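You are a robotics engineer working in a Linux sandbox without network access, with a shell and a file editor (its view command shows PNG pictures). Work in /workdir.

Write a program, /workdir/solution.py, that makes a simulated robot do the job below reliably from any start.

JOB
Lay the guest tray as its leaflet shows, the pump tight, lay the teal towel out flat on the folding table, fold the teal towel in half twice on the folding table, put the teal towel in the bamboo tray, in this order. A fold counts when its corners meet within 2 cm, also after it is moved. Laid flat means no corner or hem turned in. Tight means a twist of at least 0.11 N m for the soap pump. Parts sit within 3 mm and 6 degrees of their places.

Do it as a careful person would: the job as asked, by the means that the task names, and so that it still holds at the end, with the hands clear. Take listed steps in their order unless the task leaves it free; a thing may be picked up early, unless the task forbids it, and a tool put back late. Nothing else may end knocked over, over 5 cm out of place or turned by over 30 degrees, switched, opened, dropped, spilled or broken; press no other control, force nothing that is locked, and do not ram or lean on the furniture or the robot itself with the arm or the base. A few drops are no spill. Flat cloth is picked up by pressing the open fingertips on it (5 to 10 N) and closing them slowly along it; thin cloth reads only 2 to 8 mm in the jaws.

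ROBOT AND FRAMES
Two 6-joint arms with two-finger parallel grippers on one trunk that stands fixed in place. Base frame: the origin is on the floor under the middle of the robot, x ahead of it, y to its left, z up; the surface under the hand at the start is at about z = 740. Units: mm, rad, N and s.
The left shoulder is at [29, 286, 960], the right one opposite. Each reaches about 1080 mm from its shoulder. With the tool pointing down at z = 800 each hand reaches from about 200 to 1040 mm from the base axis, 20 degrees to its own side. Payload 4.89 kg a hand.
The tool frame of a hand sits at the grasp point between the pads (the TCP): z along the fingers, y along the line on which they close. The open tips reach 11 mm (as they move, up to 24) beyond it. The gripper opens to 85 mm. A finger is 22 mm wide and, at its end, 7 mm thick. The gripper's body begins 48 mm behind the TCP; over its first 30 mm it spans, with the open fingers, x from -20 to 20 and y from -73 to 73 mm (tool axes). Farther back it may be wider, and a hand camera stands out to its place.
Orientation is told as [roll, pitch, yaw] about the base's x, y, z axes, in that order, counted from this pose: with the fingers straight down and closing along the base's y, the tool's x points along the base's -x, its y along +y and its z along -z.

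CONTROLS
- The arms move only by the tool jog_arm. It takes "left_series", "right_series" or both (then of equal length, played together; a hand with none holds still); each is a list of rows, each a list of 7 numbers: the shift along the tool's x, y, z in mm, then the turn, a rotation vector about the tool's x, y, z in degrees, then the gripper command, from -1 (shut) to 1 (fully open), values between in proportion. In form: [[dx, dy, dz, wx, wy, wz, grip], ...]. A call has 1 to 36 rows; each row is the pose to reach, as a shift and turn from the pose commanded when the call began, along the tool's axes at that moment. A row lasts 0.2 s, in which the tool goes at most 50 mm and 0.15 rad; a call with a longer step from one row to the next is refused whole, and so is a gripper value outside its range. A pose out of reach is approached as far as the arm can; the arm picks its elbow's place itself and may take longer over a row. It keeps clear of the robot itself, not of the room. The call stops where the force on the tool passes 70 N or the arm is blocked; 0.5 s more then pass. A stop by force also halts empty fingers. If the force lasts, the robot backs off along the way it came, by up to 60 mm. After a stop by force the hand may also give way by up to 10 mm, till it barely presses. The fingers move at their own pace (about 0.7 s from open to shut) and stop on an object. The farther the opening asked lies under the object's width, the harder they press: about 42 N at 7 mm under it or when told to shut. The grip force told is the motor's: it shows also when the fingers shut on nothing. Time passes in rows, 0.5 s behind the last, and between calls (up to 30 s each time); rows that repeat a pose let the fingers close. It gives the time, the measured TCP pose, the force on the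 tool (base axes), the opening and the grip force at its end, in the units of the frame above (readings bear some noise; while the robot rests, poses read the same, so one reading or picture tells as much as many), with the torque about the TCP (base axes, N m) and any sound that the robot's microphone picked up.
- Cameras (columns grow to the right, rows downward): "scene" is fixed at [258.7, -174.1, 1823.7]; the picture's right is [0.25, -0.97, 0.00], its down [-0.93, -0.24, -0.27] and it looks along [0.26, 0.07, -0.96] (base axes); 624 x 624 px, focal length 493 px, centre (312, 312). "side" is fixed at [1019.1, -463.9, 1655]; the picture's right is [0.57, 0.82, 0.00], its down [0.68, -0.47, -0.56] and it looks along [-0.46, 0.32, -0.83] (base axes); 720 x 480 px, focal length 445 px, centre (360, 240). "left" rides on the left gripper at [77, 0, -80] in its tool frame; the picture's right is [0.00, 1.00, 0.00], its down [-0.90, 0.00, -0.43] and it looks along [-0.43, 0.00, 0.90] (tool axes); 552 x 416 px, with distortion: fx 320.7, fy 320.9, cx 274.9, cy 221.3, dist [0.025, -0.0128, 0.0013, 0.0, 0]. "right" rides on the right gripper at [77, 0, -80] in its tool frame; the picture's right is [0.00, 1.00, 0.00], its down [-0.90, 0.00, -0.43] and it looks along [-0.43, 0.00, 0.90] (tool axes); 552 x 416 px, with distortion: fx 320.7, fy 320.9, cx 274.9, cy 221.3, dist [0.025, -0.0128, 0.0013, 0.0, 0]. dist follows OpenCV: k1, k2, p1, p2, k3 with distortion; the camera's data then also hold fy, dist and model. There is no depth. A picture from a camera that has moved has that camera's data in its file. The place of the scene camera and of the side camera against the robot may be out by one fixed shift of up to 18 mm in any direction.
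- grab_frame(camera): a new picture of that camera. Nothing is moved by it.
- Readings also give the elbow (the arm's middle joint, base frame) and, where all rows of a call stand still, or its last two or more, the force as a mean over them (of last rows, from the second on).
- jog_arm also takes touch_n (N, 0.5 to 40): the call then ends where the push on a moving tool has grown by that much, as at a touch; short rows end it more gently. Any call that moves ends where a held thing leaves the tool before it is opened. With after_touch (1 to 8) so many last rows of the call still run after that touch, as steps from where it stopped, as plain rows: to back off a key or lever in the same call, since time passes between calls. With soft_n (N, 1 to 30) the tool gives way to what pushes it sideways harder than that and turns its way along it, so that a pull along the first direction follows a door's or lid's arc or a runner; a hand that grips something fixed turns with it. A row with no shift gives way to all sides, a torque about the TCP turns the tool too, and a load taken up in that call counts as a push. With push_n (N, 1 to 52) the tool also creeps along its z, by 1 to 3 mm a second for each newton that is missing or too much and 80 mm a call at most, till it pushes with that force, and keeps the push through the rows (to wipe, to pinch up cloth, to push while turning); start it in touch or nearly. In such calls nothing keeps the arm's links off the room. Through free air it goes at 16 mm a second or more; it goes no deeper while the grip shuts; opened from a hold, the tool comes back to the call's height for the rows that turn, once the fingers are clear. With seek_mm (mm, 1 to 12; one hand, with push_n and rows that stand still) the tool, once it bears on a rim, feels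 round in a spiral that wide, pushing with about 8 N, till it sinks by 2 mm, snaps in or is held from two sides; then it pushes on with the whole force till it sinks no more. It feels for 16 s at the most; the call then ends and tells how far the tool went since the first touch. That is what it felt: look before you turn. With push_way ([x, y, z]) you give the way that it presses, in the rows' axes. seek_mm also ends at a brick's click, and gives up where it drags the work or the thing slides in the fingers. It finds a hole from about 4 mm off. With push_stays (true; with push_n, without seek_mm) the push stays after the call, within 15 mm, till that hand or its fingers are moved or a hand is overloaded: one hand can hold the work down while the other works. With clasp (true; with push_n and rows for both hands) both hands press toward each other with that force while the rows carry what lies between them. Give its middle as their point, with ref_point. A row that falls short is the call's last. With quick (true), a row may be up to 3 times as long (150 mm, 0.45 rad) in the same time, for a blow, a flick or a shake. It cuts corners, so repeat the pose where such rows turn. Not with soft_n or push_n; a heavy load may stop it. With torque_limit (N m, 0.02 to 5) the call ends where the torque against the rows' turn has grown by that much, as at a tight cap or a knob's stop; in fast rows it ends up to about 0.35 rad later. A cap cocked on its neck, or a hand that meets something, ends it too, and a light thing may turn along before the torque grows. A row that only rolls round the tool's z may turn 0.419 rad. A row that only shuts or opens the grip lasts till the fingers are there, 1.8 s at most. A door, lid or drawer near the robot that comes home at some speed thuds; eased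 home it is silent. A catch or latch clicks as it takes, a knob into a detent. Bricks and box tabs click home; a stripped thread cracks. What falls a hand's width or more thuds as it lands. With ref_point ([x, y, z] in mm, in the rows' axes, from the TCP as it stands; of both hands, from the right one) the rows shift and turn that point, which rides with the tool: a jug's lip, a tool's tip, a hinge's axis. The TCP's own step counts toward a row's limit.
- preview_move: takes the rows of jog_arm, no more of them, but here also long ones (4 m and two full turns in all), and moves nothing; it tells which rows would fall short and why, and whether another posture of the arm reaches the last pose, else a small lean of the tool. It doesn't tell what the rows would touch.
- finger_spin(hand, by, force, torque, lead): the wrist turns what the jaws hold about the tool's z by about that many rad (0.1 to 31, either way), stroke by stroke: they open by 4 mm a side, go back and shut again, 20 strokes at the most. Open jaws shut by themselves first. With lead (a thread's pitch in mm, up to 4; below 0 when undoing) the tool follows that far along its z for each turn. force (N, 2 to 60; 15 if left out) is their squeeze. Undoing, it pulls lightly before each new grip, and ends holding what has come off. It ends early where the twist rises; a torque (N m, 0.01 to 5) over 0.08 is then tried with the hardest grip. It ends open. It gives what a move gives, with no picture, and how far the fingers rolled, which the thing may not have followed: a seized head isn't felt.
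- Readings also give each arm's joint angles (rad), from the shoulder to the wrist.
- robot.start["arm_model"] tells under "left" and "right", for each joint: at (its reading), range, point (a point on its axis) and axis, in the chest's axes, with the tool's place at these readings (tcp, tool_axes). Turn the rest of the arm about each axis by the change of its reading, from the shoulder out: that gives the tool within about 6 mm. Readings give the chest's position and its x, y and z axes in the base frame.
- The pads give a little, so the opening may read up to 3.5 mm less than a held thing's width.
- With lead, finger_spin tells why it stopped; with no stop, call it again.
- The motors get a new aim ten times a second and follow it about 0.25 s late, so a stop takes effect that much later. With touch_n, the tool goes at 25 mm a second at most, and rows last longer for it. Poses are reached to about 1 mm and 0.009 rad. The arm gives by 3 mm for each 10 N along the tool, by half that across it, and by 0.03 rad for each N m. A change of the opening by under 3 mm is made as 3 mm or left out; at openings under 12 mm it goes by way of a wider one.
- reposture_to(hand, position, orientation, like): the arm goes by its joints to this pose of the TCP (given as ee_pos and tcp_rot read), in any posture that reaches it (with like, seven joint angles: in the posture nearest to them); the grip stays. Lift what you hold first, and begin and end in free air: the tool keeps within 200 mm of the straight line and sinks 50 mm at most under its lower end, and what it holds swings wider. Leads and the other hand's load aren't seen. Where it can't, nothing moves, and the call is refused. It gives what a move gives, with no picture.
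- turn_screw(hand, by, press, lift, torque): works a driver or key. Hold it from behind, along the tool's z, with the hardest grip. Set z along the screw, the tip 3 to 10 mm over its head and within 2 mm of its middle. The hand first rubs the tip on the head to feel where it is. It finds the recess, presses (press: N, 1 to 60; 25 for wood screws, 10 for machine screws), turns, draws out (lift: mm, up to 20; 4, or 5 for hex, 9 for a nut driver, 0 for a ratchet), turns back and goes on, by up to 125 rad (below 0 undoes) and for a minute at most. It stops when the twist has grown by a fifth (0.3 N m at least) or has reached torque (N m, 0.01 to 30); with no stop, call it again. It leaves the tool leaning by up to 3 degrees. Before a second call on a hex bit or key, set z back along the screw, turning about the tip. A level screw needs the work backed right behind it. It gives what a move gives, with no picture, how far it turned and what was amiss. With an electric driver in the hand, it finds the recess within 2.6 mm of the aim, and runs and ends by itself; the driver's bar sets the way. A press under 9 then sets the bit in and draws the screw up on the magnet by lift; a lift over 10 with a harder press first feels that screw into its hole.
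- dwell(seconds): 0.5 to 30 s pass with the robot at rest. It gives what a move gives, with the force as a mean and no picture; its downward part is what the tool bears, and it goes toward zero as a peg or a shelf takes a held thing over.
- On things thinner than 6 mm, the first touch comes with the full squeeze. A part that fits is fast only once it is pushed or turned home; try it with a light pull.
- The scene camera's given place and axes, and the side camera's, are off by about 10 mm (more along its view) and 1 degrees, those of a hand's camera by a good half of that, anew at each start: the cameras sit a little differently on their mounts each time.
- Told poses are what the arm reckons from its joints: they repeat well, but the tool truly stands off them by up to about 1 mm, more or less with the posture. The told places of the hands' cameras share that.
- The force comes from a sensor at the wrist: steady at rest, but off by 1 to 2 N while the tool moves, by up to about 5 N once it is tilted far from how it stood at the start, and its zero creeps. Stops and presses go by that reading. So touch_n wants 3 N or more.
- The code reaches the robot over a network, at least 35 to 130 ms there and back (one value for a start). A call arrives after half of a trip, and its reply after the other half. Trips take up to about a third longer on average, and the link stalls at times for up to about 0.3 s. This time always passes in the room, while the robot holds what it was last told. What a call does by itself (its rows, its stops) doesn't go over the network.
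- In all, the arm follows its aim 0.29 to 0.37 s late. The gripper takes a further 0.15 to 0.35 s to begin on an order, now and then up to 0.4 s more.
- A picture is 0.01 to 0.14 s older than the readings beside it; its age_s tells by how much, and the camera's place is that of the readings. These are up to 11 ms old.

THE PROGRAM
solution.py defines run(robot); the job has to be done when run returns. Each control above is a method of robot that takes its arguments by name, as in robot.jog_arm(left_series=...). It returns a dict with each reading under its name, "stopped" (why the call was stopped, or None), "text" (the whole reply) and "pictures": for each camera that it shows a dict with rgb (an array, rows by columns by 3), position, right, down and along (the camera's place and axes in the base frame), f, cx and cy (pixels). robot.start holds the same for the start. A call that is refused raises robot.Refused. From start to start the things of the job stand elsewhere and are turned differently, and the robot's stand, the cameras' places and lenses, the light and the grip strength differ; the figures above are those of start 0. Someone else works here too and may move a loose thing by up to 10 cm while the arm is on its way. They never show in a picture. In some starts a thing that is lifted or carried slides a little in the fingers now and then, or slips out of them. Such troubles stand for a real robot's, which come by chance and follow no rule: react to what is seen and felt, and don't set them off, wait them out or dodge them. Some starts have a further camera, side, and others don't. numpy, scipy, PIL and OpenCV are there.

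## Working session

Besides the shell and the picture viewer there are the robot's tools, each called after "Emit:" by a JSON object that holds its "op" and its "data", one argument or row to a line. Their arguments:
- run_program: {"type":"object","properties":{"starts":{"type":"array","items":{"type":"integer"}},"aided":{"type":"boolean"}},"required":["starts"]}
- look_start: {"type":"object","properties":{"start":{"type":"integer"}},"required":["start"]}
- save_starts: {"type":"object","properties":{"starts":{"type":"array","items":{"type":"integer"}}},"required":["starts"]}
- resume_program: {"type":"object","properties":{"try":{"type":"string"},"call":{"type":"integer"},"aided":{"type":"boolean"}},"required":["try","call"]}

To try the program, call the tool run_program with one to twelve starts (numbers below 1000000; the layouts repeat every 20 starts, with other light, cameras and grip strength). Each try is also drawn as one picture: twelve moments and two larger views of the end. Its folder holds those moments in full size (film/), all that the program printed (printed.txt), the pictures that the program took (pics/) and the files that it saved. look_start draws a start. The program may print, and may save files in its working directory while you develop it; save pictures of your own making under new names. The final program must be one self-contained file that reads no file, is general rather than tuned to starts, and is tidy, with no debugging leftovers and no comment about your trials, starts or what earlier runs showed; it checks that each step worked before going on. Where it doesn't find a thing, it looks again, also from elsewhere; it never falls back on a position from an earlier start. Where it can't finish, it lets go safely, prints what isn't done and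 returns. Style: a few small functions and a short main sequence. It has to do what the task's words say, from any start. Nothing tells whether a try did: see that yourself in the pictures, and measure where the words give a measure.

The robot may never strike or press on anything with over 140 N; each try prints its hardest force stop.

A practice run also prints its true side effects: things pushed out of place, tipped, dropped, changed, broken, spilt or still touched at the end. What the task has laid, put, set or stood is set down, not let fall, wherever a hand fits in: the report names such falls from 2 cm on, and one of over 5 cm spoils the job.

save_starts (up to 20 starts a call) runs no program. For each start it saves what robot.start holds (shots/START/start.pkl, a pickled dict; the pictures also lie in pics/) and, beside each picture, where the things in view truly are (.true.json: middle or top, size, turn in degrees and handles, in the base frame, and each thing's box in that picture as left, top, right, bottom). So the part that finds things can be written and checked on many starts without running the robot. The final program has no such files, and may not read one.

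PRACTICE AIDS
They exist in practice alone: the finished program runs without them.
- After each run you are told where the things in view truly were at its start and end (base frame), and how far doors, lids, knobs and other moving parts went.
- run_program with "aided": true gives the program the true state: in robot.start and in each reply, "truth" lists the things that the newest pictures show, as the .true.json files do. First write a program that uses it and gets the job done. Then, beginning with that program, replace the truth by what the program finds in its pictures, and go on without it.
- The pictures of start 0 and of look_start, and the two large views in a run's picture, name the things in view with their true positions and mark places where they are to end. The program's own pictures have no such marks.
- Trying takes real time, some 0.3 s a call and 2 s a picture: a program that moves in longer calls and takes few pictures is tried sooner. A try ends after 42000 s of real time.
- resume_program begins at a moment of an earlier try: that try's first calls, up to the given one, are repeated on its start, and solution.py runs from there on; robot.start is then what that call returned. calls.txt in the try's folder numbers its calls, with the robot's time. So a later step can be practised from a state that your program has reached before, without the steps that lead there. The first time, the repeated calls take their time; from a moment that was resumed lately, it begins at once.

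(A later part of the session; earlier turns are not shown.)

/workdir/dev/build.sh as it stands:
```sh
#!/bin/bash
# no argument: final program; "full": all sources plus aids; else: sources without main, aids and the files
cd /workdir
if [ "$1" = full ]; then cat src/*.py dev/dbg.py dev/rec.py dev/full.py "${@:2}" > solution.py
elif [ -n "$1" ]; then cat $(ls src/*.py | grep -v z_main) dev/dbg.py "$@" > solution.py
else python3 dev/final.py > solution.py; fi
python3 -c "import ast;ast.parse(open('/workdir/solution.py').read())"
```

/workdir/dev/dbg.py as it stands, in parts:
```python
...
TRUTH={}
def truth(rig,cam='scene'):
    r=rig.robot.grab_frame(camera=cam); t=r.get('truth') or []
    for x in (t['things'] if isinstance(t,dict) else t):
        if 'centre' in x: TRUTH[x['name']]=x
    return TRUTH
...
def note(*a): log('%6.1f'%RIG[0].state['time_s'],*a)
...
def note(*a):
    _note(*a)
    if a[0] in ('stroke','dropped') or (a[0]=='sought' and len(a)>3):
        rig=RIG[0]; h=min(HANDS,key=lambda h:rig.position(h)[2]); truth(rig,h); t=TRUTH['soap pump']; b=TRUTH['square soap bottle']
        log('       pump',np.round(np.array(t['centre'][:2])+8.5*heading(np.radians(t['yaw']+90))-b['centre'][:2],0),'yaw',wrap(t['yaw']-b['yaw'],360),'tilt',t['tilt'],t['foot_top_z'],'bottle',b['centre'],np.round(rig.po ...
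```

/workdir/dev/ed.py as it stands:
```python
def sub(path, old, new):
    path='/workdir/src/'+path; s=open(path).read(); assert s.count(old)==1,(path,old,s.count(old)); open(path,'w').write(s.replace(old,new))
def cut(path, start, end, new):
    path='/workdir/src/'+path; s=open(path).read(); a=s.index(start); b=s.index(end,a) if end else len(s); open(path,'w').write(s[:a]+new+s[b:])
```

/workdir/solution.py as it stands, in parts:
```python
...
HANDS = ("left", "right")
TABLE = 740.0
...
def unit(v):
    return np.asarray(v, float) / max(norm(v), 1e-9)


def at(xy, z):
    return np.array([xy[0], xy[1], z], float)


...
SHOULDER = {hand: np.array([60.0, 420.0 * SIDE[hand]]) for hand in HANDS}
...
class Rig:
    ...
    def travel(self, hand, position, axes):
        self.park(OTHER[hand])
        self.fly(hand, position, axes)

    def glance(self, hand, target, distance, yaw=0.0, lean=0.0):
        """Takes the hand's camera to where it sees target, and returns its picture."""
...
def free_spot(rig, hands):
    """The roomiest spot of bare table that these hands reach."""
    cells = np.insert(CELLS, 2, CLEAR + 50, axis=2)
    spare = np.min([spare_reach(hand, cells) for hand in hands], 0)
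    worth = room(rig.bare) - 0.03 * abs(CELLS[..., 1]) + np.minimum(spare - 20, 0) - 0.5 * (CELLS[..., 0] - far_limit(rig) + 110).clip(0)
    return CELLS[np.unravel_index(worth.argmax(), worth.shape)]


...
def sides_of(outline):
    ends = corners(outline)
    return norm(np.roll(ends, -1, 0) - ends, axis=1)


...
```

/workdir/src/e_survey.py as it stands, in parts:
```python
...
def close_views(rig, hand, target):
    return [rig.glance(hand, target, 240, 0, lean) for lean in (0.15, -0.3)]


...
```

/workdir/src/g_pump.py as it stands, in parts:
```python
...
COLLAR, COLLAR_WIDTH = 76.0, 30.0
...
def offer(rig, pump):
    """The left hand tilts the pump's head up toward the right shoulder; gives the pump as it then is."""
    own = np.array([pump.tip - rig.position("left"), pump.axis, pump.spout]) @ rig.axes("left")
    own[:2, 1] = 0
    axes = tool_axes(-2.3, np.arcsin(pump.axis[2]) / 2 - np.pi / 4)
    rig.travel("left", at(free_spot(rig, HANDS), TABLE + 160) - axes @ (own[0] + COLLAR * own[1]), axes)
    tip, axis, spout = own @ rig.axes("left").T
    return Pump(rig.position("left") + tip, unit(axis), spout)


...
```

```bash
cd /workdir && cat src/h_outline.py src/i_cloth.py
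```

```text
# ---------------------------------------------------------------- seeing the towel

Tip = namedtuple("Tip", "point way angle")
SHEET = 300.0


def teal(view):
    """A level that is above zero where the picture shows the towel."""
    tint = tints(view)
    tint -= table_tint(tint[view.clear])
    return np.minimum(-0.27 - tint[..., 0], tint[..., 1] + 0.2)


def footprint(views, cells, height):
    """The largest patch of cells that is teal in all the pictures that show it, and the cells that are shown."""
    level = np.full(cells.shape[:2], np.inf)
    for view in views:
        pixels = view.project(np.insert(cells, 2, TABLE + height, axis=2))
        level = np.where(view.sample(view.clear, pixels) > 0.99, np.minimum(level, view.sample(teal(view), pixels)), level)
    labels, count = ndimage.label(ndimage.binary_opening((level > 0) & (level < np.inf), iterations=2))
    patch = labels == 1 + np.argmax(np.bincount(labels.ravel(), minlength=count + 2)[1:])
    return ndimage.binary_fill_holes(patch), level < np.inf


def border(patch, cells):
    """The patch's outline, anticlockwise, as points 2 mm apart."""
    contour = max(cv2.findContours(np.uint8(patch), cv2.RETR_EXTERNAL, cv2.CHAIN_APPROX_NONE)[0], key=len)[:, 0]
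    points = ndimage.gaussian_filter1d(cells[contour[:, 1], contour[:, 0]], 1.5, axis=0, mode="wrap")
    points = points[::int(np.sign(cv2.contourArea(np.float32(points), True)))]
    along = np.cumsum(norm(points - np.roll(points, 1, 0), axis=1))
    return np.array([np.interp(np.arange(0, along[-1], 2), along, each, period=along[-1]) for each in points.T]).T


def area(outline):
    return cv2.contourArea(np.float32(outline))


def tips(outline):
    """The outline's sharp points, each with the way in which it points and its angle."""
    ahead, behind = (np.roll(outline, steps, 0) - outline for steps in (-18, 18))
    angle = (bearing(behind.T) - bearing(ahead.T)) % (2 * np.pi)
    sharp = np.flatnonzero((angle == ndimage.minimum_filter1d(angle, 21, mode="wrap")) & (angle < 2.35))
    return [Tip(outline[k], -unit(unit(ahead[k]) + unit(behind[k])), angle[k]) for k in sharp]


def pair_poses(middle, z, gap, angle=0.0):
    """The hands on either side of middle, with their cameras outward."""
    return {hand: (at(middle + SIDE[hand] * gap / 2 * across(heading(angle)), z), tool_axes(angle - SIDE[hand] * np.pi / 2))
            for hand in HANDS}


def see_towel(rig, height=4.0):
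    """The towel's outline from both hand cameras; looks over the whole table if need be."""
    for _ in range(4):
        middle = rig.places["towel"]
        rig.opening = {hand: 85.0 for hand in HANDS}
        rig.follow({hand: (at(rig.position(hand), max(rig.position(hand)[2], CLEAR)), None) for hand in HANDS},
                   pair_poses(middle, TABLE + 420, 280))
        cells = table_grid(middle, 330, 1.5)
        patch, shown = footprint([rig.look(hand) for hand in HANDS], cells, height)
        if patch.sum() < 4000:
            patch, cells = footprint(overview(rig), CELLS, 20)[0], CELLS
            rig.places["towel"] = cells[patch].mean(0) if patch.any() else middle
            continue
        rig.places["towel"] = cells[patch].mean(0)
        if ndimage.binary_erosion(shown, iterations=3)[patch].all() and norm(rig.places["towel"] - middle) < 90:
            return border(patch, cells)
    raise Trouble("the towel is not to be seen")


def choose_spot(rig):
    """Notes where the table is free, and the middle of the widest free square that both hands reach."""
    towel = footprint(overview(rig), CELLS, 10)[0]
    covered = ndimage.binary_dilation(towel, iterations=8) & ndimage.binary_closing(rig.bare | towel, iterations=6)
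    rig.free = room(ndimage.binary_closing(rig.bare | (covered & (rig.free > 0)), iterations=2))
    spare = np.min([spare_reach(hand, np.insert(CELLS, 2, CLEAR, axis=2)) for hand in HANDS], 0)
    worth = ndimage.distance_transform_cdt(rig.free) * CELL + np.minimum(spare - 145, 0)
    worth = ndimage.gaussian_filter(worth - 2 * (CELLS[..., 0] - far_limit(rig) + 150).clip(0), 12)
    rig.spot = CELLS[np.unravel_index(worth.argmax(), worth.shape)] + [0, 6]
    rig.places["towel"] = CELLS[towel].mean(0) if towel.any() else rig.spot


def room_at(rig, points):
    """How far the nearest of these points is from whatever else stands on the table, or from its edge."""
    return ndimage.map_coordinates(rig.free, ((points - CELLS[0, 0]) / CELL).T, order=1).min()


def square_of(outline):
    """The middle, side lengths and heading of the smallest rectangle round the outline."""
    middle, sides, angle = cv2.minAreaRect(np.float32(outline))
    quarters = round(angle / 90)
    return np.array(middle), np.roll(sides, quarters), np.radians(angle - 90 * quarters)


def corners(outline):
    """The outline's outermost points: near right, far right, far left, near left."""
    angle = square_of(outline)[2]
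    return np.array([outline[np.argmax(outline @ heading(angle + eighth * np.pi / 4))] for eighth in (-3, -1, 1, 3)])


def top_corner(view, guess, ways, height, depth=100):
    """The corner of the topmost layer near guess, and the corner of the whole pile; ways point outward along the hems."""
    span = np.arange(-depth, 40, 0.5)
    own = np.stack(np.meshgrid(span, span, indexing="ij"), -1)
    pixels = view.project(np.insert(guess + own @ ways, 2, TABLE + height, axis=2))
    towel = (view.sample(teal(view), pixels) > 0) & (view.sample(view.clear, pixels) > 0.99)
    grey = np.log(view.sample(view.rgb, pixels).mean(2) + 10)
    sharp = ndimage.gaussian_gradient_magnitude(grey - ndimage.gaussian_filter(grey, 6), 1.4)
    faces = ndimage.label(ndimage.minimum_filter(towel & (sharp < 4.5 * np.median(sharp[towel])), 11))[0]
    inner = np.bincount(faces[:80, :80].ravel(), minlength=2)[1:]
    if inner.max() < 500:
        raise Trouble("the towel's corner is not to be seen")
    face = own[faces == 1 + inner.argmax()]
    top = face[face.sum(1).argmax()] + 4.5
    return guess + top @ ways, guess + own[ndimage.minimum_filter(towel, 5) & (own > top - 25).all(2)].max(0) @ ways


# ---------------------------------------------------------------- handling cloth

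Grip = namedtuple("Grip", "tip point yaw level")


def shifted(poses, way):
    return {hand: (position + way, axes) for hand, (position, axes) in poses.items()}


def raised(rig, hands, z):
    return {hand: (at(rig.position(hand), z), None) for hand in hands}


def set_jaws(rig, hands, opening, wait=0, **options):
    """Opens or shuts these hands together, after standing still for wait rows."""
    rows = {hand + "_series": [[0] * 6 + [width / 42.5 - 1] for width in [rig.opening[hand]] * wait + [opening] * 2]
            for hand in hands}
    rig.opening.update({hand: opening for hand in hands})
    rig.jog(**rows, **options)


def pinch(rig, poses, opening):
    """Presses the open fingertips on the cloth under these poses, shuts them and lifts a little."""
    if len(poses) == 1:
        rig.park(OTHER[next(iter(poses))])
    rig.opening.update({hand: opening for hand in poses})
    rig.follow(*({hand: (at(position, z), axes) for hand, (position, axes) in poses.items()} for z in (CLEAR + 30, TABLE + 75)))
    for hand, (position, axes) in poses.items():
        if norm(rig.position(hand) - at(position, TABLE + 75)) > 12:
            raise Trouble("the arm does not get there")
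        rig.move(hand, at(position, TABLE + 5), axes, touch_n=4)
    set_jaws(rig, poses, 0, wait=2, push_n=7)
    note("pinched", [(rig.position(hand)[2], rig.width(hand)) for hand in poses])
    if min(rig.width(hand) for hand in poses) < 1.5:
        raise Trouble("the fingers did not get the cloth")


def release(rig, hands, opening):
    set_jaws(rig, hands, opening, wait=2)
    rig.follow({hand: (at(rig.position(hand), max(rig.position(hand)[2], CLEAR)), None) for hand in hands}, pace=20)


def lay(rig, poses, way, hang):
    """Draws the cloth, which hangs down by hang, along way onto the table, till the hands are at poses; lets go."""
    run = next((run for run in range(hang + 25, 0, -10) if all(
        spare_reach(hand, position + at(-way * run, hang + 40)) > 5 for hand, (position, _) in poses.items())), 0)
    rig.follow(shifted(poses, at(-way * run, hang + 40)), pace=30)
    rig.follow(shifted(poses, at(-way * (run - 15), hang + 5)), shifted(poses, at(-way * 15, 10)), poses, pace=20)
    release(rig, poses, 55)


def hand_fits(rig, point, yaw):
    """Whether the fingers find free table at point, and the hand keeps clear of the bottle and its pump."""
    axes = tool_axes(yaw)[:2, :2].T
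    fingers, hull = np.array(list(product((-13, 13), (-32, 32)))), np.array([[0, 0], [85, 0], [0, 50], [0, -50]])
    return room_at(rig, point + fingers @ axes) > 4 and norm(point + hull @ axes - neck(rig)[:2], axis=1).min() > 62


def tip_grip(rig, hand, tip, angle):
    """Where and at what yaw the hand pinches a tip, and its yaw beside the other hand; None if it does not fit."""
    point = tip.point - 15 * tip.way
    for slant, level in product((0, 0.7, -0.7), -SIDE[hand] * np.array([1, -1]) * np.pi / 2):
        yaw = wrap(bearing(tip.way) + np.pi / 2 + slant, np.pi, level + angle)
        if abs(yaw - swing(hand, point)) < 2.8 and spare_reach(hand, at(point, CLEAR)) > 30 and hand_fits(rig, point, yaw):
            return Grip(tip, point, yaw, level)


def pair_grips(rig, pair):
    """Both hands' grips on a pair of tips, or None."""
    left, right = sorted(pair, key=lambda tip: -tip.point[1])
    angle = bearing(left.point - right.point) - np.pi / 2
    grips = {"left": tip_grip(rig, "left", left, angle), "right": tip_grip(rig, "right", right, angle)}
    return grips if all(grips.values()) and norm(left.point - right.point) > 215 else None


def pair_worth(grips):
    """How much the two tips look like neighbouring corners."""
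    pair = [grips[hand].tip for hand in HANDS]
    line = pair[0].point - pair[1].point
    slants = [np.arccos(np.clip(sign * unit(line) @ tip.way, -1, 1)) for sign, tip in zip((1, -1), pair)]
    return -abs(norm(line) - 295) / 30 - sum(abs(slant - np.pi / 4) for slant in slants) - sum(abs(tip.angle - 1.6) for tip in pair)


def stretch(rig):
    """Parts the hands till the cloth between them is taut; gives their distance."""
    way = unit(rig.position("left") - rig.position("right"))
    middle = (rig.position("left") + rig.position("right")) / 2
    rig.follow({hand: (middle + SIDE[hand] * 190 * way, None) for hand in HANDS}, touch_n=4)
    return norm(rig.position("left") - rig.position("right"))


def spread(rig, grips):
    """Lifts the towel by two tips, stretches it between them and lays it on the work spot."""
    pinch(rig, {hand: (grip.point, tool_axes(grip.yaw)) for hand, grip in grips.items()}, 45)
    rig.follow(raised(rig, HANDS, TABLE + 380), pace=25)
    rig.follow({hand: (at(rig.spot + [0, SIDE[hand] * 105], TABLE + 380), tool_axes(grips[hand].level)) for hand in HANDS}, pace=30)
    gap = stretch(rig) - 4
    note("stretched", gap, [rig.width(hand) for hand in HANDS])
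    slant, hang, ahead = (0.8, 210, 0) if gap > 310 else (0, 280, 124)
    way = heading(slant) * np.sign(across(grips["right"].point - grips["left"].point) @ sum(grip.tip.way for grip in grips.values()))
    lay(rig, {hand: (position, tool_axes(grips[hand].level + slant))
              for hand, (position, _) in pair_poses(rig.spot + ahead * way, TABLE + 30, min(gap, 365), slant).items()}, way, hang)


def draw_out(rig, hand):
    """Lifts the towel that this hand holds and draws it out aslant over the work spot."""
    way = heading(-SIDE[hand] * 0.75 * np.pi)
    rig.follow(raised(rig, [hand], TABLE + 450), pace=25)
    lay(rig, {hand: (at(rig.spot + 140 * way, TABLE + 40), tool_axes(-SIDE[hand] * np.pi / 4))}, way, 360)


def shake_out(rig, point):
    pinch(rig, {nearer_hand(point): (point, tool_axes())}, 45)
    draw_out(rig, nearer_hand(point))


def loose_end(rig, outline):
    """A point of the towel where the hand fits, as near to a tip as may be."""
    middle = outline.mean(0)
    ends = [tip.point for tip in sorted(tips(outline), key=lambda tip: tip.angle)] + list(outline[::15])
    points = [middle + share * (end - middle) for share in (0.85, 0.6) for end in ends]
    return next((point for point in points if hand_fits(rig, point, 0)), middle)


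def put_down_towel(rig):
    """Lays the towel on the work spot if a hand still holds it, and opens both hands."""
    hand = max(HANDS, key=lambda each: rig.width(each) * (rig.opening[each] == 0))
    release(rig, [OTHER[hand]], 55)
    if rig.opening[hand] == 0 and rig.width(hand) > 1.5:
        rig.park(OTHER[hand])
        draw_out(rig, hand)
    else:
        release(rig, [hand], 55)
```

```bash
cd /workdir && cat src/j_towel.py src/c_table.py; cat dev/final.py dev/full.py dev/dbg.py dev/rec.py dev/logs.sh
```

```text
# ---------------------------------------------------------------- flattening, folding and laying in the towel

COMPARTMENT = (-46, 0, 20)
SHEAR = 11.0
UNROLL = {"left": 14.0, "right": 25.0, "both layers": 17.0}


def sides_of(outline):
    ends = corners(outline)
    return norm(np.roll(ends, -1, 0) - ends, axis=1)


def spread_of(points):
    return max(norm(a - b) for a, b in combinations(points, 2))


def is_flat(rig, outline):
    """Whether the towel lies open, squarely and on nothing but the table, with room for a finger on its right."""
    ends = corners(outline)
    sharp = sum(tip.angle < 2.08 and norm(ends - tip.point, axis=1).min() < 8 for tip in tips(outline))
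    skew = abs(norm(ends[0] - ends[2]) - norm(ends[1] - ends[3]))
    inner = 0.96 * outline + 0.04 * outline.mean(0) + [10, 0]
    beside = ends[0] + np.outer([0.18, 0.28], ends[1] - ends[0]) - [0, 16]
    note("flat?", sharp, sides_of(outline), area(outline) / SHEET ** 2, skew, square_of(outline)[2], room_at(rig, inner), room_at(rig, beside))
    return (sharp == 4 and sides_of(outline).min() > 0.94 * SHEET and area(outline) > 0.96 * SHEET ** 2 and skew < 25
            and abs(square_of(outline)[2]) < 0.2 and room_at(rig, np.r_[inner, beside]) > 2)


def flatten(rig):
    """Lifts and lays the towel, each time by the tips most like two corners, till it lies flat."""
    for lift in range(14):
        outline = see_towel(rig)
        if is_flat(rig, outline):
            return outline
        choices = list(filter(None, (pair_grips(rig, pair) for pair in combinations(tips(outline), 2))))
        if choices and (lift % 5 < 4 or area(outline) > 0.7 * SHEET ** 2):
            record(rig, outline, pair=[tuple(g.tip) for g in max(choices, key=pair_worth).values()], act=2)
            spread(rig, max(choices, key=pair_worth))
        else:
            record(rig, outline, act=1)
            shake_out(rig, loose_end(rig, outline))
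    raise Trouble("the towel does not come to lie flat")


def edge_poses(points, way, ahead, z, roll):
    """The hands at points moved along way, closing along way, their fingertips trailing by roll."""
    axes = turn(roll * at(across(way), 0)) @ tool_axes(bearing(way) - np.pi / 2 + np.pi * (len(points) > 1))
    return {hand: (at(point + ahead * way, TABLE + z), axes) for hand, point in points.items()}


def lift_edge(rig, grips, way, roll, opening):
    """Scoops up an edge at grips and carries it most of the way over; gives the hands' pictures from there."""
    pinch(rig, edge_poses(grips, way, 0, 0, roll), opening)
    rig.follow(*(edge_poses(grips, way, ahead, z, 0) for ahead, z in ((10, 70), (60, 110), (120, 130), (185, 100))), pace=15)
    return {hand: rig.look(hand) for hand in grips}


def land_edge(rig, goals, way, z):
    """Lets go of the held edge low over goals, from where it unrolls along way."""
    rig.follow(edge_poses(goals, way, -20, z + 25, 0.2), edge_poses(goals, way, 0, z, 0.3), pace=15)
    release(rig, goals, 75)


def fold_toward(rig, outline):
    """Brings the far hem onto the near one; gives the lower and the upper corners on both sides.

    The upper layer is sheared to the left by half of what it gains as the inner layer of the next fold.
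    """
    near_right, far_right, far_left, near_left = corners(outline)
    far, near = {"left": far_left, "right": far_right}, {"left": near_left, "right": near_right}
    way = -heading(square_of(outline)[2])
    views = lift_edge(rig, {hand: far[hand] + 13 * way + SIDE[hand] * 20 * across(way) for hand in HANDS}, way, -0.06, 45)
    ways = {hand: np.array([way, -SIDE[hand] * across(way)]) for hand in HANDS}
    lower = {hand: top_corner(views[hand], near[hand] - 15 * way, ways[hand], 6, 50)[0] for hand in HANDS}
    left = unit(lower["left"] - lower["right"])
    middle, way = (lower["left"] + lower["right"]) / 2, across(left)
    half = (norm(far_left - far_right) + norm(lower["left"] - lower["right"])) / 4 - 20
    land_edge(rig, {hand: middle + (SHEAR + SIDE[hand] * half) * left - (13 + UNROLL[hand]) * way for hand in HANDS}, way, 50)
    rig.opening = {hand: 85.0 for hand in HANDS}
    rig.follow(pair_poses(middle - 20 * way, TABLE + 130, 155, bearing(-way)))
    return lower, {hand: top_corner(rig.look(hand), lower[hand], ways[hand], 13)[0] for hand in HANDS}


def fold_across(rig, lower, upper):
    """Brings the right end onto the left one; gives the four corners from the bottom up."""
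    start, end = ((lower[side] + upper[side]) / 2 for side in ("right", "left"))
    way = unit(end - start)
    ways = np.array([across(way), way])
    grip = start - 69 * across(way) + (19 + (lower["right"] - start) @ way) * way
    view = lift_edge(rig, {"right": grip}, way, -0.17, 55)["right"]
    moved = top_corner(view, upper["left"] - 30 * way, ways, 13, 50)[0] - upper["left"]
    end = end + moved
    land_edge(rig, {"right": grip + end - start - (2 * (grip - start) @ way + UNROLL["both layers"]) * way}, way, 53)
    rig.opening["right"] = 85
    rig.move("right", *view_pose(at(end - 25 * way - 25 * across(way), TABLE + 15), 230, bearing(way) - np.pi / 2, 0.2))
    top = top_corner(rig.look("right"), end, ways, 25)[0]
    third = top + (upper["right"] - lower["right"]) @ ways.T * [1, -1] @ ways + 21 * way
    return np.array([lower["left"] + moved, upper["left"] + moved, third, top])


def lay_in(rig, outline):
    """Draws the folded towel by its spine over the tray's rim into the large compartment."""
    tray = view_tray(rig)
    near_right, far_right, far_left, near_left = corners(outline)
    way = across(unit(far_right - near_right))
    pinch(rig, edge_poses({"right": (near_right + far_right) / 2}, way, 16, 0, -0.17), 60)
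    rig.follow(raised(rig, ["right"], TABLE + 80), pace=20)
    path = [(-46, 135, 78), (-46, -38, 72), (-46, -55, 45)]
    rig.follow(*({"right": (placed(point, tray), tool_axes(tray[3]))} for point in path), pace=20)
    release(rig, ["right"], 60)
    rig.places["towel"] = placed(COMPARTMENT, tray)[:2]


def in_compartment(points, tray):
    return (abs((points - placed(COMPARTMENT, tray)[:2]) @ turn(UP * tray[3])[:2, :2]) < (110, 107)).all(-1)


def check_in_tray(rig):
    """The top corner of the towel in the tray, and how far the other layers stand out beyond it."""
    tray = view_tray(rig)
    rig.free = np.maximum(rig.free, room(in_compartment(CELLS, tray)))
    view = rig.glance("right", placed(COMPARTMENT, tray), 330, tray[3], 0.1)
    cells = table_grid(placed(COMPARTMENT, tray), 200, 1.5)
    patch = footprint([view], cells, 20)[0]
    if not (0.2 < patch.sum() * (1.5 / SHEET) ** 2 < 0.31 and in_compartment(cells[patch], tray).all()):
        raise Trouble("the folded towel does not lie in the large compartment")
    ways = np.array([-heading(tray[3]), across(heading(tray[3]))])
    corner = cells[patch][np.argmax(cells[patch] @ ways.sum(0))]
    top, pile = top_corner(rig.glance("right", placed([-85, 40, 20], tray), 250, tray[3], 0.2), corner, ways, 28)
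    record(rig, border(patch, cells), act="tray", gap=(pile - top) @ ways.T)
    return top, norm(pile - top + 3 * ways.sum(0))


def demand_fold(rig, corner, miss, limit):
    """Opens the towel again by its near left corner if its corners miss each other by too much."""
    note("fold", miss, limit)
    if miss > limit:
        shake_out(rig, corner + [30, -30])
        raise Trouble("the towel's corners do not meet")


def fold_and_stow(rig, limits):
    """Flattens the towel, folds it twice and lays it in the tray, measuring the folds after each move."""
    limit = next(limits)
    choose_spot(rig)
    outline = flatten(rig)
    record(rig, outline, act="flat")
    lower, upper = fold_toward(rig, outline)
    record(rig, outline, act="fold1", lower=lower, upper=upper)
    demand_fold(rig, upper["left"], max(norm(upper[side] - lower[side]) for side in HANDS), limit)
    pile = fold_across(rig, lower, upper)
    record(rig, outline, act="fold2", pile=pile)
    demand_fold(rig, pile[-1], spread_of(pile), limit + 1)
    rig.places["towel"] = pile[-1] + [70, -70]
    lay_in(rig, see_towel(rig, 14))
    demand_fold(rig, *check_in_tray(rig), limit)


# ---------------------------------------------------------------- the table top

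CELL = 4.0
CELLS = table_grid((650, 0), 720, CELL)


def tints(view):
    """Each pixel's log red/green, log blue/green and log brightness."""
    red, green, blue = np.log(cv2.GaussianBlur(view.rgb, (0, 0), 1.0) + 4).transpose(2, 0, 1)
    return np.dstack([red - green, blue - green, green])


def table_tint(tint):
    """The commonest bluish grey among these tints."""
    span = np.arange(-0.35, 0.36, 0.01)
    counts = np.histogram2d(tint[:, 0], tint[:, 1], [span, span])[0] * (span[None, 1:] > span[1:, None])
    best = span[list(peaks(ndimage.gaussian_filter(counts, 2), 5, 1)[0])] + 0.005
    return np.median(tint[norm(tint[:, :2] - best, axis=1) < 0.05], 0)


def bare_cells(view):
    """The cells in which this picture shows the bare table."""
    pixels = view.project(np.insert(CELLS, 2, TABLE, axis=2))
    tint, seen = view.sample(tints(view), pixels), view.sample(view.clear, pixels) > 0.99
    tint -= table_tint(tint[seen])
    blue = ndimage.uniform_filter(tint[..., 1] - tint[..., 0], 3)
    green = ndimage.uniform_filter(tint[..., 1] + tint[..., 0], 3)
    return seen & (blue > -0.09) & (blue < 0.2) & (abs(green) < 0.16) & (tint[..., 2] < 0.35) & (tint[..., 2] > -0.7)


def bare_table(views):
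    """The largest stretch of bare table in these pictures."""
    cells = ndimage.binary_opening(np.any([bare_cells(view) for view in views], 0), iterations=2)
    labels, count = ndimage.label(cells)
    return labels == 1 + np.argmax(np.bincount(labels.ravel(), minlength=count + 2)[1:])


def room(cells):
    """Each cell's distance from the nearest cell that is not among cells."""
    return ndimage.distance_transform_edt(cells) * CELL
import glob,re
s=''.join(open(f).read() for f in sorted(glob.glob('/workdir/src/*.py')))
print(re.sub(r'(?m)^ *(note|record)\(.*\n','',s),end='')

SHOTS=[]
def shot(rig,tag,hands,**k):
    return {h:rig.look(h) for h in hands}
_record=record
def record(rig,outline,**k):
    if getattr(rig,'tw',None) is None: return
    _record(rig,outline,**k)
    if k.get('act') in ('fold1','fold2','tray'):
        c=np.array(rig.tw['own_corners'])[:,:2]; d=np.sort([norm(a-b) for a,b in combinations(c,2)])
        note('TRUE',k['act'],d[1] if k['act']=='fold1' else d[-1])


# ---- development aids
import pickle
def log(*a):
    with open('log.txt','a') as f: print(*[np.round(x,2).tolist() if isinstance(x,(np.ndarray,float,np.floating)) else x for x in a],file=f)
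def st(rig,h,tag=''):
    l=rig.state; log(tag,h,'t',l['time_s'],l[h+'_ee_pos'],l[h+'_tcp_rot'],'F',l[h+'_wrist_force'],'T',l[h+'_ft_torque'],'w',l[h+'_gripper_width'],l[h+'_grasp_force'],(l['stopped'] or '')[:90],{k:v for k,v in l.items() if 'sound' in k or 'heard' in k} or '')
TRUTH={}
def truth(rig,cam='scene'):
    r=rig.robot.grab_frame(camera=cam); t=r.get('truth') or []
    for x in (t['things'] if isinstance(t,dict) else t):
        if 'centre' in x: TRUTH[x['name']]=x
    return TRUTH
def tpose(t): return np.array([*t['centre'][:2],t['foot_top_z'][0],np.radians(t['yaw']+90)])
def tshow(rig,*names,cam='scene'):
    truth(rig,cam)
    for n in names: log('  truth',n,{k:v for k,v in TRUTH.get(n,{}).items() if k not in('name','size','box')})
RIG=[]
def note(*a): log('%6.1f'%RIG[0].state['time_s'],*a)
_init=Rig.__init__
def _i(s,r): _init(s,r); RIG[:]=[s]
Rig.__init__=_i
def tbrief(rig,*names,cam='scene'):
    truth(rig,cam)
    for n in names:
        t=TRUTH.get(n)
        if t: log('   truth',n,t['centre'],'yaw',t['yaw']+90,'tilt',t.get('tilt'),t['foot_top_z'])
_note=note
def note(*a):
    _note(*a)
    if a[0] in ('stroke','dropped') or (a[0]=='sought' and len(a)>3):
        rig=RIG[0]; h=min(HANDS,key=lambda h:rig.position(h)[2]); truth(rig,h); t=TRUTH['soap pump']; b=TRUTH['square soap bottle']
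        log('       pump',np.round(np.array(t['centre'][:2])+8.5*heading(np.radians(t['yaw']+90))-b['centre'][:2],0),'yaw',wrap(t['yaw']-b['yaw'],360),'tilt',t['tilt'],t['foot_top_z'],'bottle',b['centre'],np.round(rig.position(h)[:2]-b['centre'][:2],1))


DATA=[]
_look=Rig.look
def look(rig,hand):
    r=rig.robot.grab_frame(camera=hand); t=r.get('truth') or []
    rig.tw=next((x for x in (t['things'] if isinstance(t,dict) else t) if x['name']=='teal towel'),getattr(rig,'tw',None))
    v=View(r['pictures'][hand],rig.mount[hand],shut=rig.width(hand)<40); rig.views=getattr(rig,'views',[])[-1:]+[v]
    return v
Rig.look=look
def record(rig,outline,**k):
    spot=outline.mean(0) if k.get('act')=='tray' else rig.spot; cells=table_grid(spot,300,1.5); ims=[]
    for v in rig.views:
        px=v.project(np.insert(cells,2,TABLE+4,axis=2)); ims.append(np.uint8(v.sample(v.rgb,px)*(v.sample(v.clear,px)>0.99)[...,None]))
    DATA.append(dict(outline=outline,spot=spot,tw=rig.tw,ims=ims,t=rig.state['time_s'],**k)); pickle.dump(DATA,open('data.pkl','wb'))
    DATA[-1]['views']=[(v.told,v.mount.copy(),v.focal,v.centre,np.uint8(v.rgb)) for v in rig.views]
    pickle.dump(DATA,open('data.pkl','wb'))
    note('seen',k.get('act'),'open',rig.tw['lies_open'],'top',rig.tw['top_z'],'sides',np.round(sides_of(outline)),np.array(rig.tw['own_corners']).astype(int).tolist())
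#!/bin/bash
# usage: logs.sh RUN [egrep pattern] [width]
for d in $(ls -d /workdir/runs/$1_start* | sort -V); do echo "== ${d##*/}"; grep -v "^{" $d/log.txt | grep -E "${2:-.}" | cut -c1-${3:-150}; done
```

```bash
cd /workdir && cat src/c_fit.py src/c_pump.py; ls
```

```text
# ---------------------------------------------------------------- rigid things

Shape = namedtuple("Shape", "name size radius mouth colour")
TRAY = Shape("bamboo tray", (324, 226, 20), 0, 0, lambda r, g, b: r + 0.3 * g - 1.3 * b)
BOTTLE = Shape("bottle", (44, 44, 73), 3, 15, lambda r, g, b: np.minimum(g - r, 2 * (g - b)))
DISH = Shape("dish", (54, 80, 27), 1, 0, lambda r, g, b: 0.6 * np.minimum(r, np.minimum(g, b)) - np.maximum(r - g - 25, 0))
SOAP = Shape("soap", (38, 64, 22), 5, 0, lambda r, g, b: 1.3 * r - 1.9 * g + 0.6 * b)
MOUTH_RADIUS = 7.0
Edges = namedtuple("Edges", "points normals targets weights share")


def corners_of(size, inset=0.0):
    half = np.array(size) / 2
    return np.array(list(product((-1, 1), repeat=3))) * (half - inset) + UP * half[2]


def trace(view, level, points, pose, normals, reach, swell=0.0, weight=1.0):
    """Finds the steepest fall of level along each outline point's normal."""
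    world = placed(points, pose)
    start = view.project(world)
    steps = np.arange(-reach - 3, reach + 3.1, 0.5)
    lines = start[:, None] + (swell * view.scale(world)[:, None] + steps)[..., None] * normals[:, None]
    values = view.sample(level, lines)
    fall = -ndimage.gaussian_filter1d(values, 2.0, axis=1, order=1)
    rows, best = np.arange(len(fall)), fall[:, 6:-6].argmax(1) + 6
    before, peak, after = (fall[rows, best + k] for k in (-1, 0, 1))
    offset = steps[best] + 0.25 * (after - before) / np.maximum(2 * peak - before - after, 1e-6)
    visible = view.sample(view.clear, lines).min(1) > 0.99
    good = visible & (values[rows, best - 6] - values[rows, best + 6] > 10) & (peak >= np.maximum(before, after))
    return Edges(points, normals, (start * normals).sum(1) + offset, good * weight, visible)


def find_edges(view, shape, pose, reach):
    """The picture's edges near the shape's outline and, for the bottle, near its mouth."""
    own = corners_of(shape.size, shape.radius)
    pixels = view.project(placed(own, pose))
    hull = cv2.convexHull(pixels.astype(np.float32), returnPoints=False).ravel()
    points, normals = [], []
    for a, b in zip(hull, np.roll(hull, -1)):
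        share = np.linspace(0.08, 0.92, int(np.clip(norm(pixels[b] - pixels[a]) / 3, 1, 30)))[:, None]
        points.append(own[a] + share * (own[b] - own[a]))
        normals.append(np.ones_like(share) * unit(-across(pixels[b] - pixels[a])))
    outline = trace(view, view.level(shape.colour), np.concatenate(points), pose, np.concatenate(normals),
                    reach, shape.radius, 0.25 if shape.mouth else 1.0)
    if not shape.mouth:
        return outline
    ring = np.array([at(MOUTH_RADIUS * heading(a), shape.size[2] + shape.mouth) for a in np.arange(24) * np.pi / 12])
    pixels = view.project(placed(ring, pose))
    normals = np.array([unit(across(d)) for d in np.roll(pixels, 1, 0) - np.roll(pixels, -1, 0)])
    normals *= np.sign((normals * (pixels - pixels.mean(0))).sum())
    mouth = trace(view, -0.3 * view.rgb[..., 1], ring, pose, normals, min(reach, 5))
    return Edges(*map(np.concatenate, zip(outline, mouth)))


def edge_errors(view, edges, pose):
    return (view.project(placed(edges.points, pose)) * edges.normals).sum(1) - edges.targets


def fit_pose(views, shape, pose, give=0.0):
    """Refines a pose, its height only as far as give lets it; also tells what share of the outline is confirmed."""
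    pose, free = np.array(pose, float), np.array([1, 1, give, 0.02, 0.02, 0.02])[:len(pose)]
    slack = 0 if views[0].mount.any() else 0.03 * shape.size[0] * views[0].scale(pose[:3]) + 0.5

    def errors(step, edges):
        return np.concatenate([edge_errors(v, e, pose + step * free) * e.weights for v, e in edges] + [step * 0.02])

    for reach in np.array([8, 8, 5, 3, 2]) + slack:
        edges = [(view, find_edges(view, shape, pose, reach)) for view in views]
        pose += least_squares(errors, 0 * free, args=(edges,), loss="cauchy", f_scale=reach / 5, max_nfev=10).x * free
    agree = np.concatenate([(e.weights > 0) & (abs(edge_errors(v, e, pose)) < 1.4 + slack) for v, e in edges])
    return pose, agree.sum() / max(sum(e.share.sum() for _, e in edges), (0.4 if shape is TRAY else 0.75) * len(agree))


def blobs(view, shape, foot):
    """Rough poses of the patches that have the shape's colour and size."""
    level = cv2.GaussianBlur(view.level(shape.colour), (0, 0), 1.2)
    size, found = np.array(shape.size[:2]), []
    for cut in np.linspace(np.percentile(level, 30), level[view.clear].max(), 10)[-2:0:-1]:
        patches = cv2.morphologyEx(np.uint8((level > cut) & view.clear), cv2.MORPH_OPEN, np.ones((5, 5)))
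        for contour in cv2.findContours(patches, cv2.RETR_EXTERNAL, cv2.CHAIN_APPROX_SIMPLE)[0]:
            flat = view.on_level(contour[:, 0], foot + shape.size[2] * 0.6)[:, :2]
            middle, sides, angle = cv2.minAreaRect(flat.astype(np.float32))
            for quarter in (0, 1):
                extra = np.roll(sides, quarter) - size
                pose = np.r_[middle, foot, wrap(np.radians(angle + 90 * quarter), np.pi)]
                new = all(norm((pose - other) * [1, 1, 0, 30]) > 6 for other in found)
                if new and np.all((extra > -0.22 * size) & (extra < 0.1 * size + 0.7 * shape.size[2])):
                    found.append(pose)
    return found


def detect(views, shape, foot, guess=None):
    """The shape's pose in the picture that shows it best, or None."""
    fits = [fit_pose([view], shape, guess) for view in views if guess is not None]
    if not fits or fits[0][1] < 0.7:
        fits += [fit_pose([view], shape, pose) for view in views for pose in blobs(view, shape, foot)]
    pose, share = max(fits, key=lambda fit: fit[1], default=(None, 0))
    return pose if share > (0.8 if shape is TRAY else 0.55) else None


def toppled(shape):
    """The shape as it is when it lies on one of its sides, with its top or bottom toward x."""
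    x, y, z = shape.size
    return [shape._replace(size=size, mouth=0) for size in sorted({(z, x, y), (z, y, x)})]


def fit_part(views, shape, guess):
    """The shape as it rests, upright or else leaning or toppled, with its pose and the confirmed share of its outline."""
    fits = [(shape, *fit_pose(views, shape, start, 1)) for start in [guess] + blobs(views[0], shape, TABLE + 6)]
    if max(share for _, _, share in fits) < 0.8:
        fits += [(way, *fit_pose(views, way, np.r_[start, 0, 0], 1))
                 for way in [shape] + toppled(shape) for start in blobs(views[0], way, TABLE + 6)]
    return max(fits, key=lambda fit: fit[2] - 0.1 * (len(fit[1]) > 4) - 0.1 * norm(fit[1][4:]))


def calibrate(views, things):
    """Fits the views' shared camera mount together with the poses of things, a list of (shape, pose)."""
    mount, scale = views[0].mount, np.array([1, 1, 1, 0.002, 0.002, 0.002])
    poses = np.array([pose for _, pose in things])

    def errors(x, edges):
        mount[:], poses[:, [0, 1, 3]] = x[:6] * scale, x[6:].reshape(-1, 3) * [1, 1, 0.01]
        return np.concatenate([edge_errors(v, e, poses[k]) * e.weights for v, k, e in edges] + [x[:6] * 0.15])

    for reach in (14, 9, 5, 3, 2):
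        edges = [(v, k, find_edges(v, shape, poses[k], reach)) for v in views for k, (shape, _) in enumerate(things)]
        start = np.r_[mount / scale, (poses[:, [0, 1, 3]] / [1, 1, 0.01]).ravel()]
        errors(least_squares(errors, start, args=(edges,), loss="cauchy", f_scale=reach / 5, max_nfev=12).x, edges)
    agree = np.concatenate([((e.weights > 0) & (abs(edge_errors(v, e, poses[k])) < 1))[e.share] for v, k, e in edges])
    return poses, agree.mean()


# ---------------------------------------------------------------- the pump

Pump = namedtuple("Pump", "tip axis spout")
PUMP_RINGS, SPOUT = ((15.0, 70.0), (8.5, 94.0)), 88.5


def whiteness(view):
    return np.log(cv2.GaussianBlur(view.rgb.min(2), (0, 0), 0.6) + 25)


def direction(azimuth, elevation):
    return np.stack([np.cos(azimuth) * np.cos(elevation), np.sin(azimuth) * np.cos(elevation), np.sin(elevation)], -1)


def slopes(view):
    grey = np.log(cv2.GaussianBlur(view.rgb.mean(2), (0, 0), 0.7) + 40)
    return np.dstack([cv2.Sobel(grey, cv2.CV_32F, *order, scale=1 / 8) for order in ((1, 0), (0, 1))])


def edge_strength(view, slope, points, normals):
    """How clearly the picture has an edge, of either sign, across each normal."""
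    pixels = view.project(points)
    normal = view.project(points + normals) - pixels
    along = abs((view.sample(slope, pixels) * normal).sum(-1)) / norm(normal, axis=-1)
    return np.minimum(along / 0.08, 1) * view.sample(view.clear, pixels)


def lying_score(view, white, slope, guesses):
    """How well each guess (tip x, y, z, azimuth and elevation toward the head) shows a white tube on a chrome collar."""
    tip, axis = guesses[:, None, :3], direction(guesses[:, 3], guesses[:, 4])[:, None]
    side = np.cross(axis, tip - view.frame()[0])
    side /= norm(side, axis=2, keepdims=True)

    def spots(lengths, offsets):
        pairs = np.array(list(product(lengths, offsets)))
        return tip + axis * pairs[:, :1] + side * pairs[:, 1:]

    lengths = np.r_[-2, 2, 7:48:5]
    tube = view.sample(white, view.project(spots(lengths, (-10, -4, -1.2, 1.2, 4, 10)))).reshape(len(tip), -1, 6)
    core = tube[..., 2:4].mean(2)
    ridge = np.tanh(np.minimum(tube[..., 2] - tube[..., 1], tube[..., 3] - tube[..., 4]) / 0.3)
    ridge[:, 0] = np.tanh((core[:, 1] - core[:, 0]) / 0.25)
    ridge = (ridge * view.sample(view.clear, view.project(spots(lengths, [0])))).mean(1)
    alone = np.clip((core - tube[..., [0, 5]].max(2))[:, 3:].mean(1) / 0.25, 0, 1)
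    stripes = edge_strength(view, slope, spots((57, 65), range(-12, 13, 4)), side).mean(1)
    head = edge_strength(view, slope, spots((86, 91), (-8, -4, 0, 4, 8)), side).mean(1)
    collar = view.sample(white, view.project(spots((56, 61, 66), range(-12, 13, 3))))
    grey = np.clip((np.median(core, 1) - np.median(collar, 1)) / 0.4, 0, 1)
    return ridge * np.prod([0.3 + 0.7 * np.minimum(sign, 1) for sign in (alone, stripes / 0.4, head / 0.4, grey)], 0)


def climb(score, start, spread, rounds=14):
    """Maximises a score of many guesses at once by sampling round the best ones."""
    random, centre, spread = np.random.default_rng(0), np.array(start, float), np.array(spread, float)
    for _ in range(rounds):
        guesses = centre + spread * random.standard_normal((600, len(centre)))
        best = guesses[np.argsort(score(guesses))[-25:]]
        centre, spread = best.mean(0), 0.7 * best.std(0) + 0.3 * spread
    return centre, score(centre[None])[0]


def table_grid(middle, half, step):
    span = np.arange(-half, half + 1, step)
    return np.stack(np.meshgrid(span + middle[0], span + middle[1], indexing="ij"), -1).astype(float)


def peaks(score, window, count):
    rows, columns = np.nonzero(score == ndimage.maximum_filter(score, window))
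    return [(rows[k], columns[k]) for k in np.argsort(-score[rows, columns])[:count]]


def tube_ends(view, middle, limit):
    """The pixels of both ends of whatever looks most like the white tube round middle."""
    grid = table_grid(middle, 240, 1.5)
    pixels = view.project(np.insert(grid, 2, TABLE + 25, axis=2))
    white, clear = view.sample(whiteness(view), pixels), view.sample(view.clear, pixels) * (grid[..., 0] < limit)
    angles, scores = np.arange(32) * np.pi / 16, []
    for angle in angles:
        def moved(image, ahead, aside):
            way = (ahead * heading(angle) + aside * across(heading(angle))) / 1.5
            return cv2.warpAffine(image, np.c_[np.eye(2), -way[::-1]], image.shape[::-1])
        ridge = np.clip(white - np.maximum(moved(white, 0, 6), moved(white, 0, -6)), -0.1, 0.35) * clear
        scores.append(sum(moved(ridge, ahead, 0) for ahead in range(3, 44, 5))
                      + 2 * np.clip(moved(white, 3, 0) - moved(white, -4, 0), -0.1, 0.35) * clear)
    scores = np.array(scores)
    ends = [[at(grid[i, j] + length * heading(angles[scores[:, i, j].argmax()]), TABLE + 25) for length in (0, 50)]
            for i, j in peaks(scores.max(0), 21, 6)]
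    return view.project(np.array(ends + [pair[::-1] for pair in ends]))


def tube_guesses(view, ends):
    """The ways in which a tube can lie so that the picture shows it between these two pixels."""
    guesses = []
    for low, high in product(range(3, 70, 4), range(12, 50, 6)):
        tip = view.on_level(ends[0], TABLE + low)
        axis = unit(view.on_level(ends[1], TABLE + high) - tip)
        guesses.append(np.r_[tip, bearing(axis), np.arcsin(axis[2])])
    return np.array(guesses)


def find_spout(views, tip, axis, near=np.zeros(3)):
    """The way in which the spout points, within 25 degrees of near if that is given."""
    angles, first = np.radians(np.arange(360))[:, None, None], unit(np.cross(axis, [1, 0, 0.01]))
    spokes = np.cos(angles) * first + np.sin(angles) * np.cross(axis, first)
    strength = np.zeros((5, 360))
    for view in views:
        slope, sides = slopes(view), np.cross(spokes, tip + SPOUT * axis - view.frame()[0])
        sides /= norm(sides, axis=2, keepdims=True)
        for row, side in product(range(5), (-2.3, 2.3)):
            points = tip + (SPOUT + row - 2) * axis + spokes * np.arange(13, 28, 2)[:, None] + side * sides
            strength[row] += edge_strength(view, slope, points, sides).mean(1)
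    strength = ndimage.gaussian_filter1d(strength, 3, mode="wrap").max(0)
    return spokes[np.argmax(strength * (spokes[:, 0] @ near >= 0.9 * norm(near))), 0]


def lying_pump(views, middle, limit):
    """The pump if it lies near middle, no farther ahead than limit, with a score from 0 to 1."""
    maps = [(view, whiteness(view), slopes(view)) for view in views]

    def score(guesses):
        heights = guesses[:, 2:3] + np.sin(guesses[:, 4:]) * (0, 61, 88) - TABLE
        senseless = np.maximum((1, 13, 6) - heights, heights - (90, 50, 60)).clip(0).sum(1) + (guesses[:, 0] - limit).clip(0)
        return np.mean([lying_score(*each, guesses) for each in maps], 0) - senseless / 15

    groups = [tube_guesses(view, ends) for view in views for ends in tube_ends(view, middle, limit)]
    found = [climb(score, group[score(group).argmax()], (4, 4, 6, 0.08, 0.12), 2) for group in groups]
    found = [climb(score, guess, (3, 3, 5, 0.06, 0.12)) for guess, _ in sorted(found, key=lambda pair: -pair[1])[:4]]
    best, value = max(found, key=lambda pair: pair[1])
    tip, axis = best[:3], direction(*best[3:])
    return Pump(tip, axis, find_spout(views, tip, axis)), value


def standing_pump(views, middle, foot, half):
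    """The pump if it stands near middle with its tip at the height foot, with a score from 0 to 1."""
    maps = [slopes(view) for view in views]
    outward = direction(np.arange(16) * np.pi / 8, np.zeros(16))
    rings = np.concatenate([outward * radius + UP * (foot + height) for radius, height in PUMP_RINGS])
    normals = np.tile(outward, (len(PUMP_RINGS), 1))

    def score(places):
        points = np.insert(places, 2, 0, axis=1)[:, None] + rings
        return np.mean([edge_strength(v, m, points, normals) - 0.5 * edge_strength(v, m, points, np.cross(normals, UP))
                        for v, m in zip(views, maps)], (0, 2))

    grid = table_grid(middle, half, 2.5)
    coarse = np.array([score(row) for row in grid])
    best, value = max((climb(score, grid[peak], (2, 2), 4) for peak in peaks(coarse, 9, 3)), key=lambda pair: pair[1])
    return Pump(at(best, foot), UP, find_spout(views, at(best, foot), UP)), value
dev
pics
runs
shots
solution.py
src
start0
view
```

```bash
cd /workdir/dev && cat > /tmp/p40.py <<'EOF'
from ed import *
sub('e_survey.py', '''    return [rig.glance(hand, target, 240, 0, lean) for lean in (0.15, -0.3)]
''', '''    return [rig.glance(hand, target, 240, 0, lean) for lean in (-0.3, 0.15)][::-1]
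''')
sub('g_pump.py', '''    rig.travel("left", at(free_spot(rig, HANDS), TABLE + 160) - axes @ (own[0] + COLLAR * own[1]), axes)
''', '''    away = free_spot(rig, HANDS) - SHOULDER["right"]
    spot = SHOULDER["right"] + unit(away) * max(norm(away), 560)
    rig.travel("left", at(spot, TABLE + 160) - axes @ (own[0] + COLLAR * own[1]), axes)
''')
EOF
PYTHONPATH=. python3 /tmp/p40.py
python3 - <<'EOF'
s=open('/workdir/dev/dbg.py').read()
s=s.replace("""truth(rig,h); t=TRUTH['soap pump']""","""truth(rig,h) if rig.robot.start.get('truth') else None
        if 'soap pump' not in TRUTH: return
        t=TRUTH['soap pump']""")
open('/workdir/dev/dbg.py','w').write(s)
s=open('/workdir/dev/full.py').read()
s=s.replace("""    if getattr(rig,'tw',None) is None: return
""","""    if getattr(rig,'tw',None) is None:
        note('seen',k.get('act'),np.round(sides_of(outline)),{a:np.round(b).tolist() if not isinstance(b,dict) else {h:np.round(v).tolist() for h,v in b.items()} for a,b in k.items() if a in('lower','upper','pile','gap')}); return
""")
open('/workdir/dev/full.py','w').write(s)
EOF
cd /workdir; dev/build.sh full; grep -n "truth(rig,h)" -A2 solution.py | head
```

```text
1576:        rig=RIG[0]; h=min(HANDS,key=lambda h:rig.position(h)[2]); truth(rig,h) if rig.robot.start.get('truth') else None
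1577-        if 'soap pump' not in TRUTH: return
1578-        t=TRUTH['soap pump']; b=TRUTH['square soap bottle']
```

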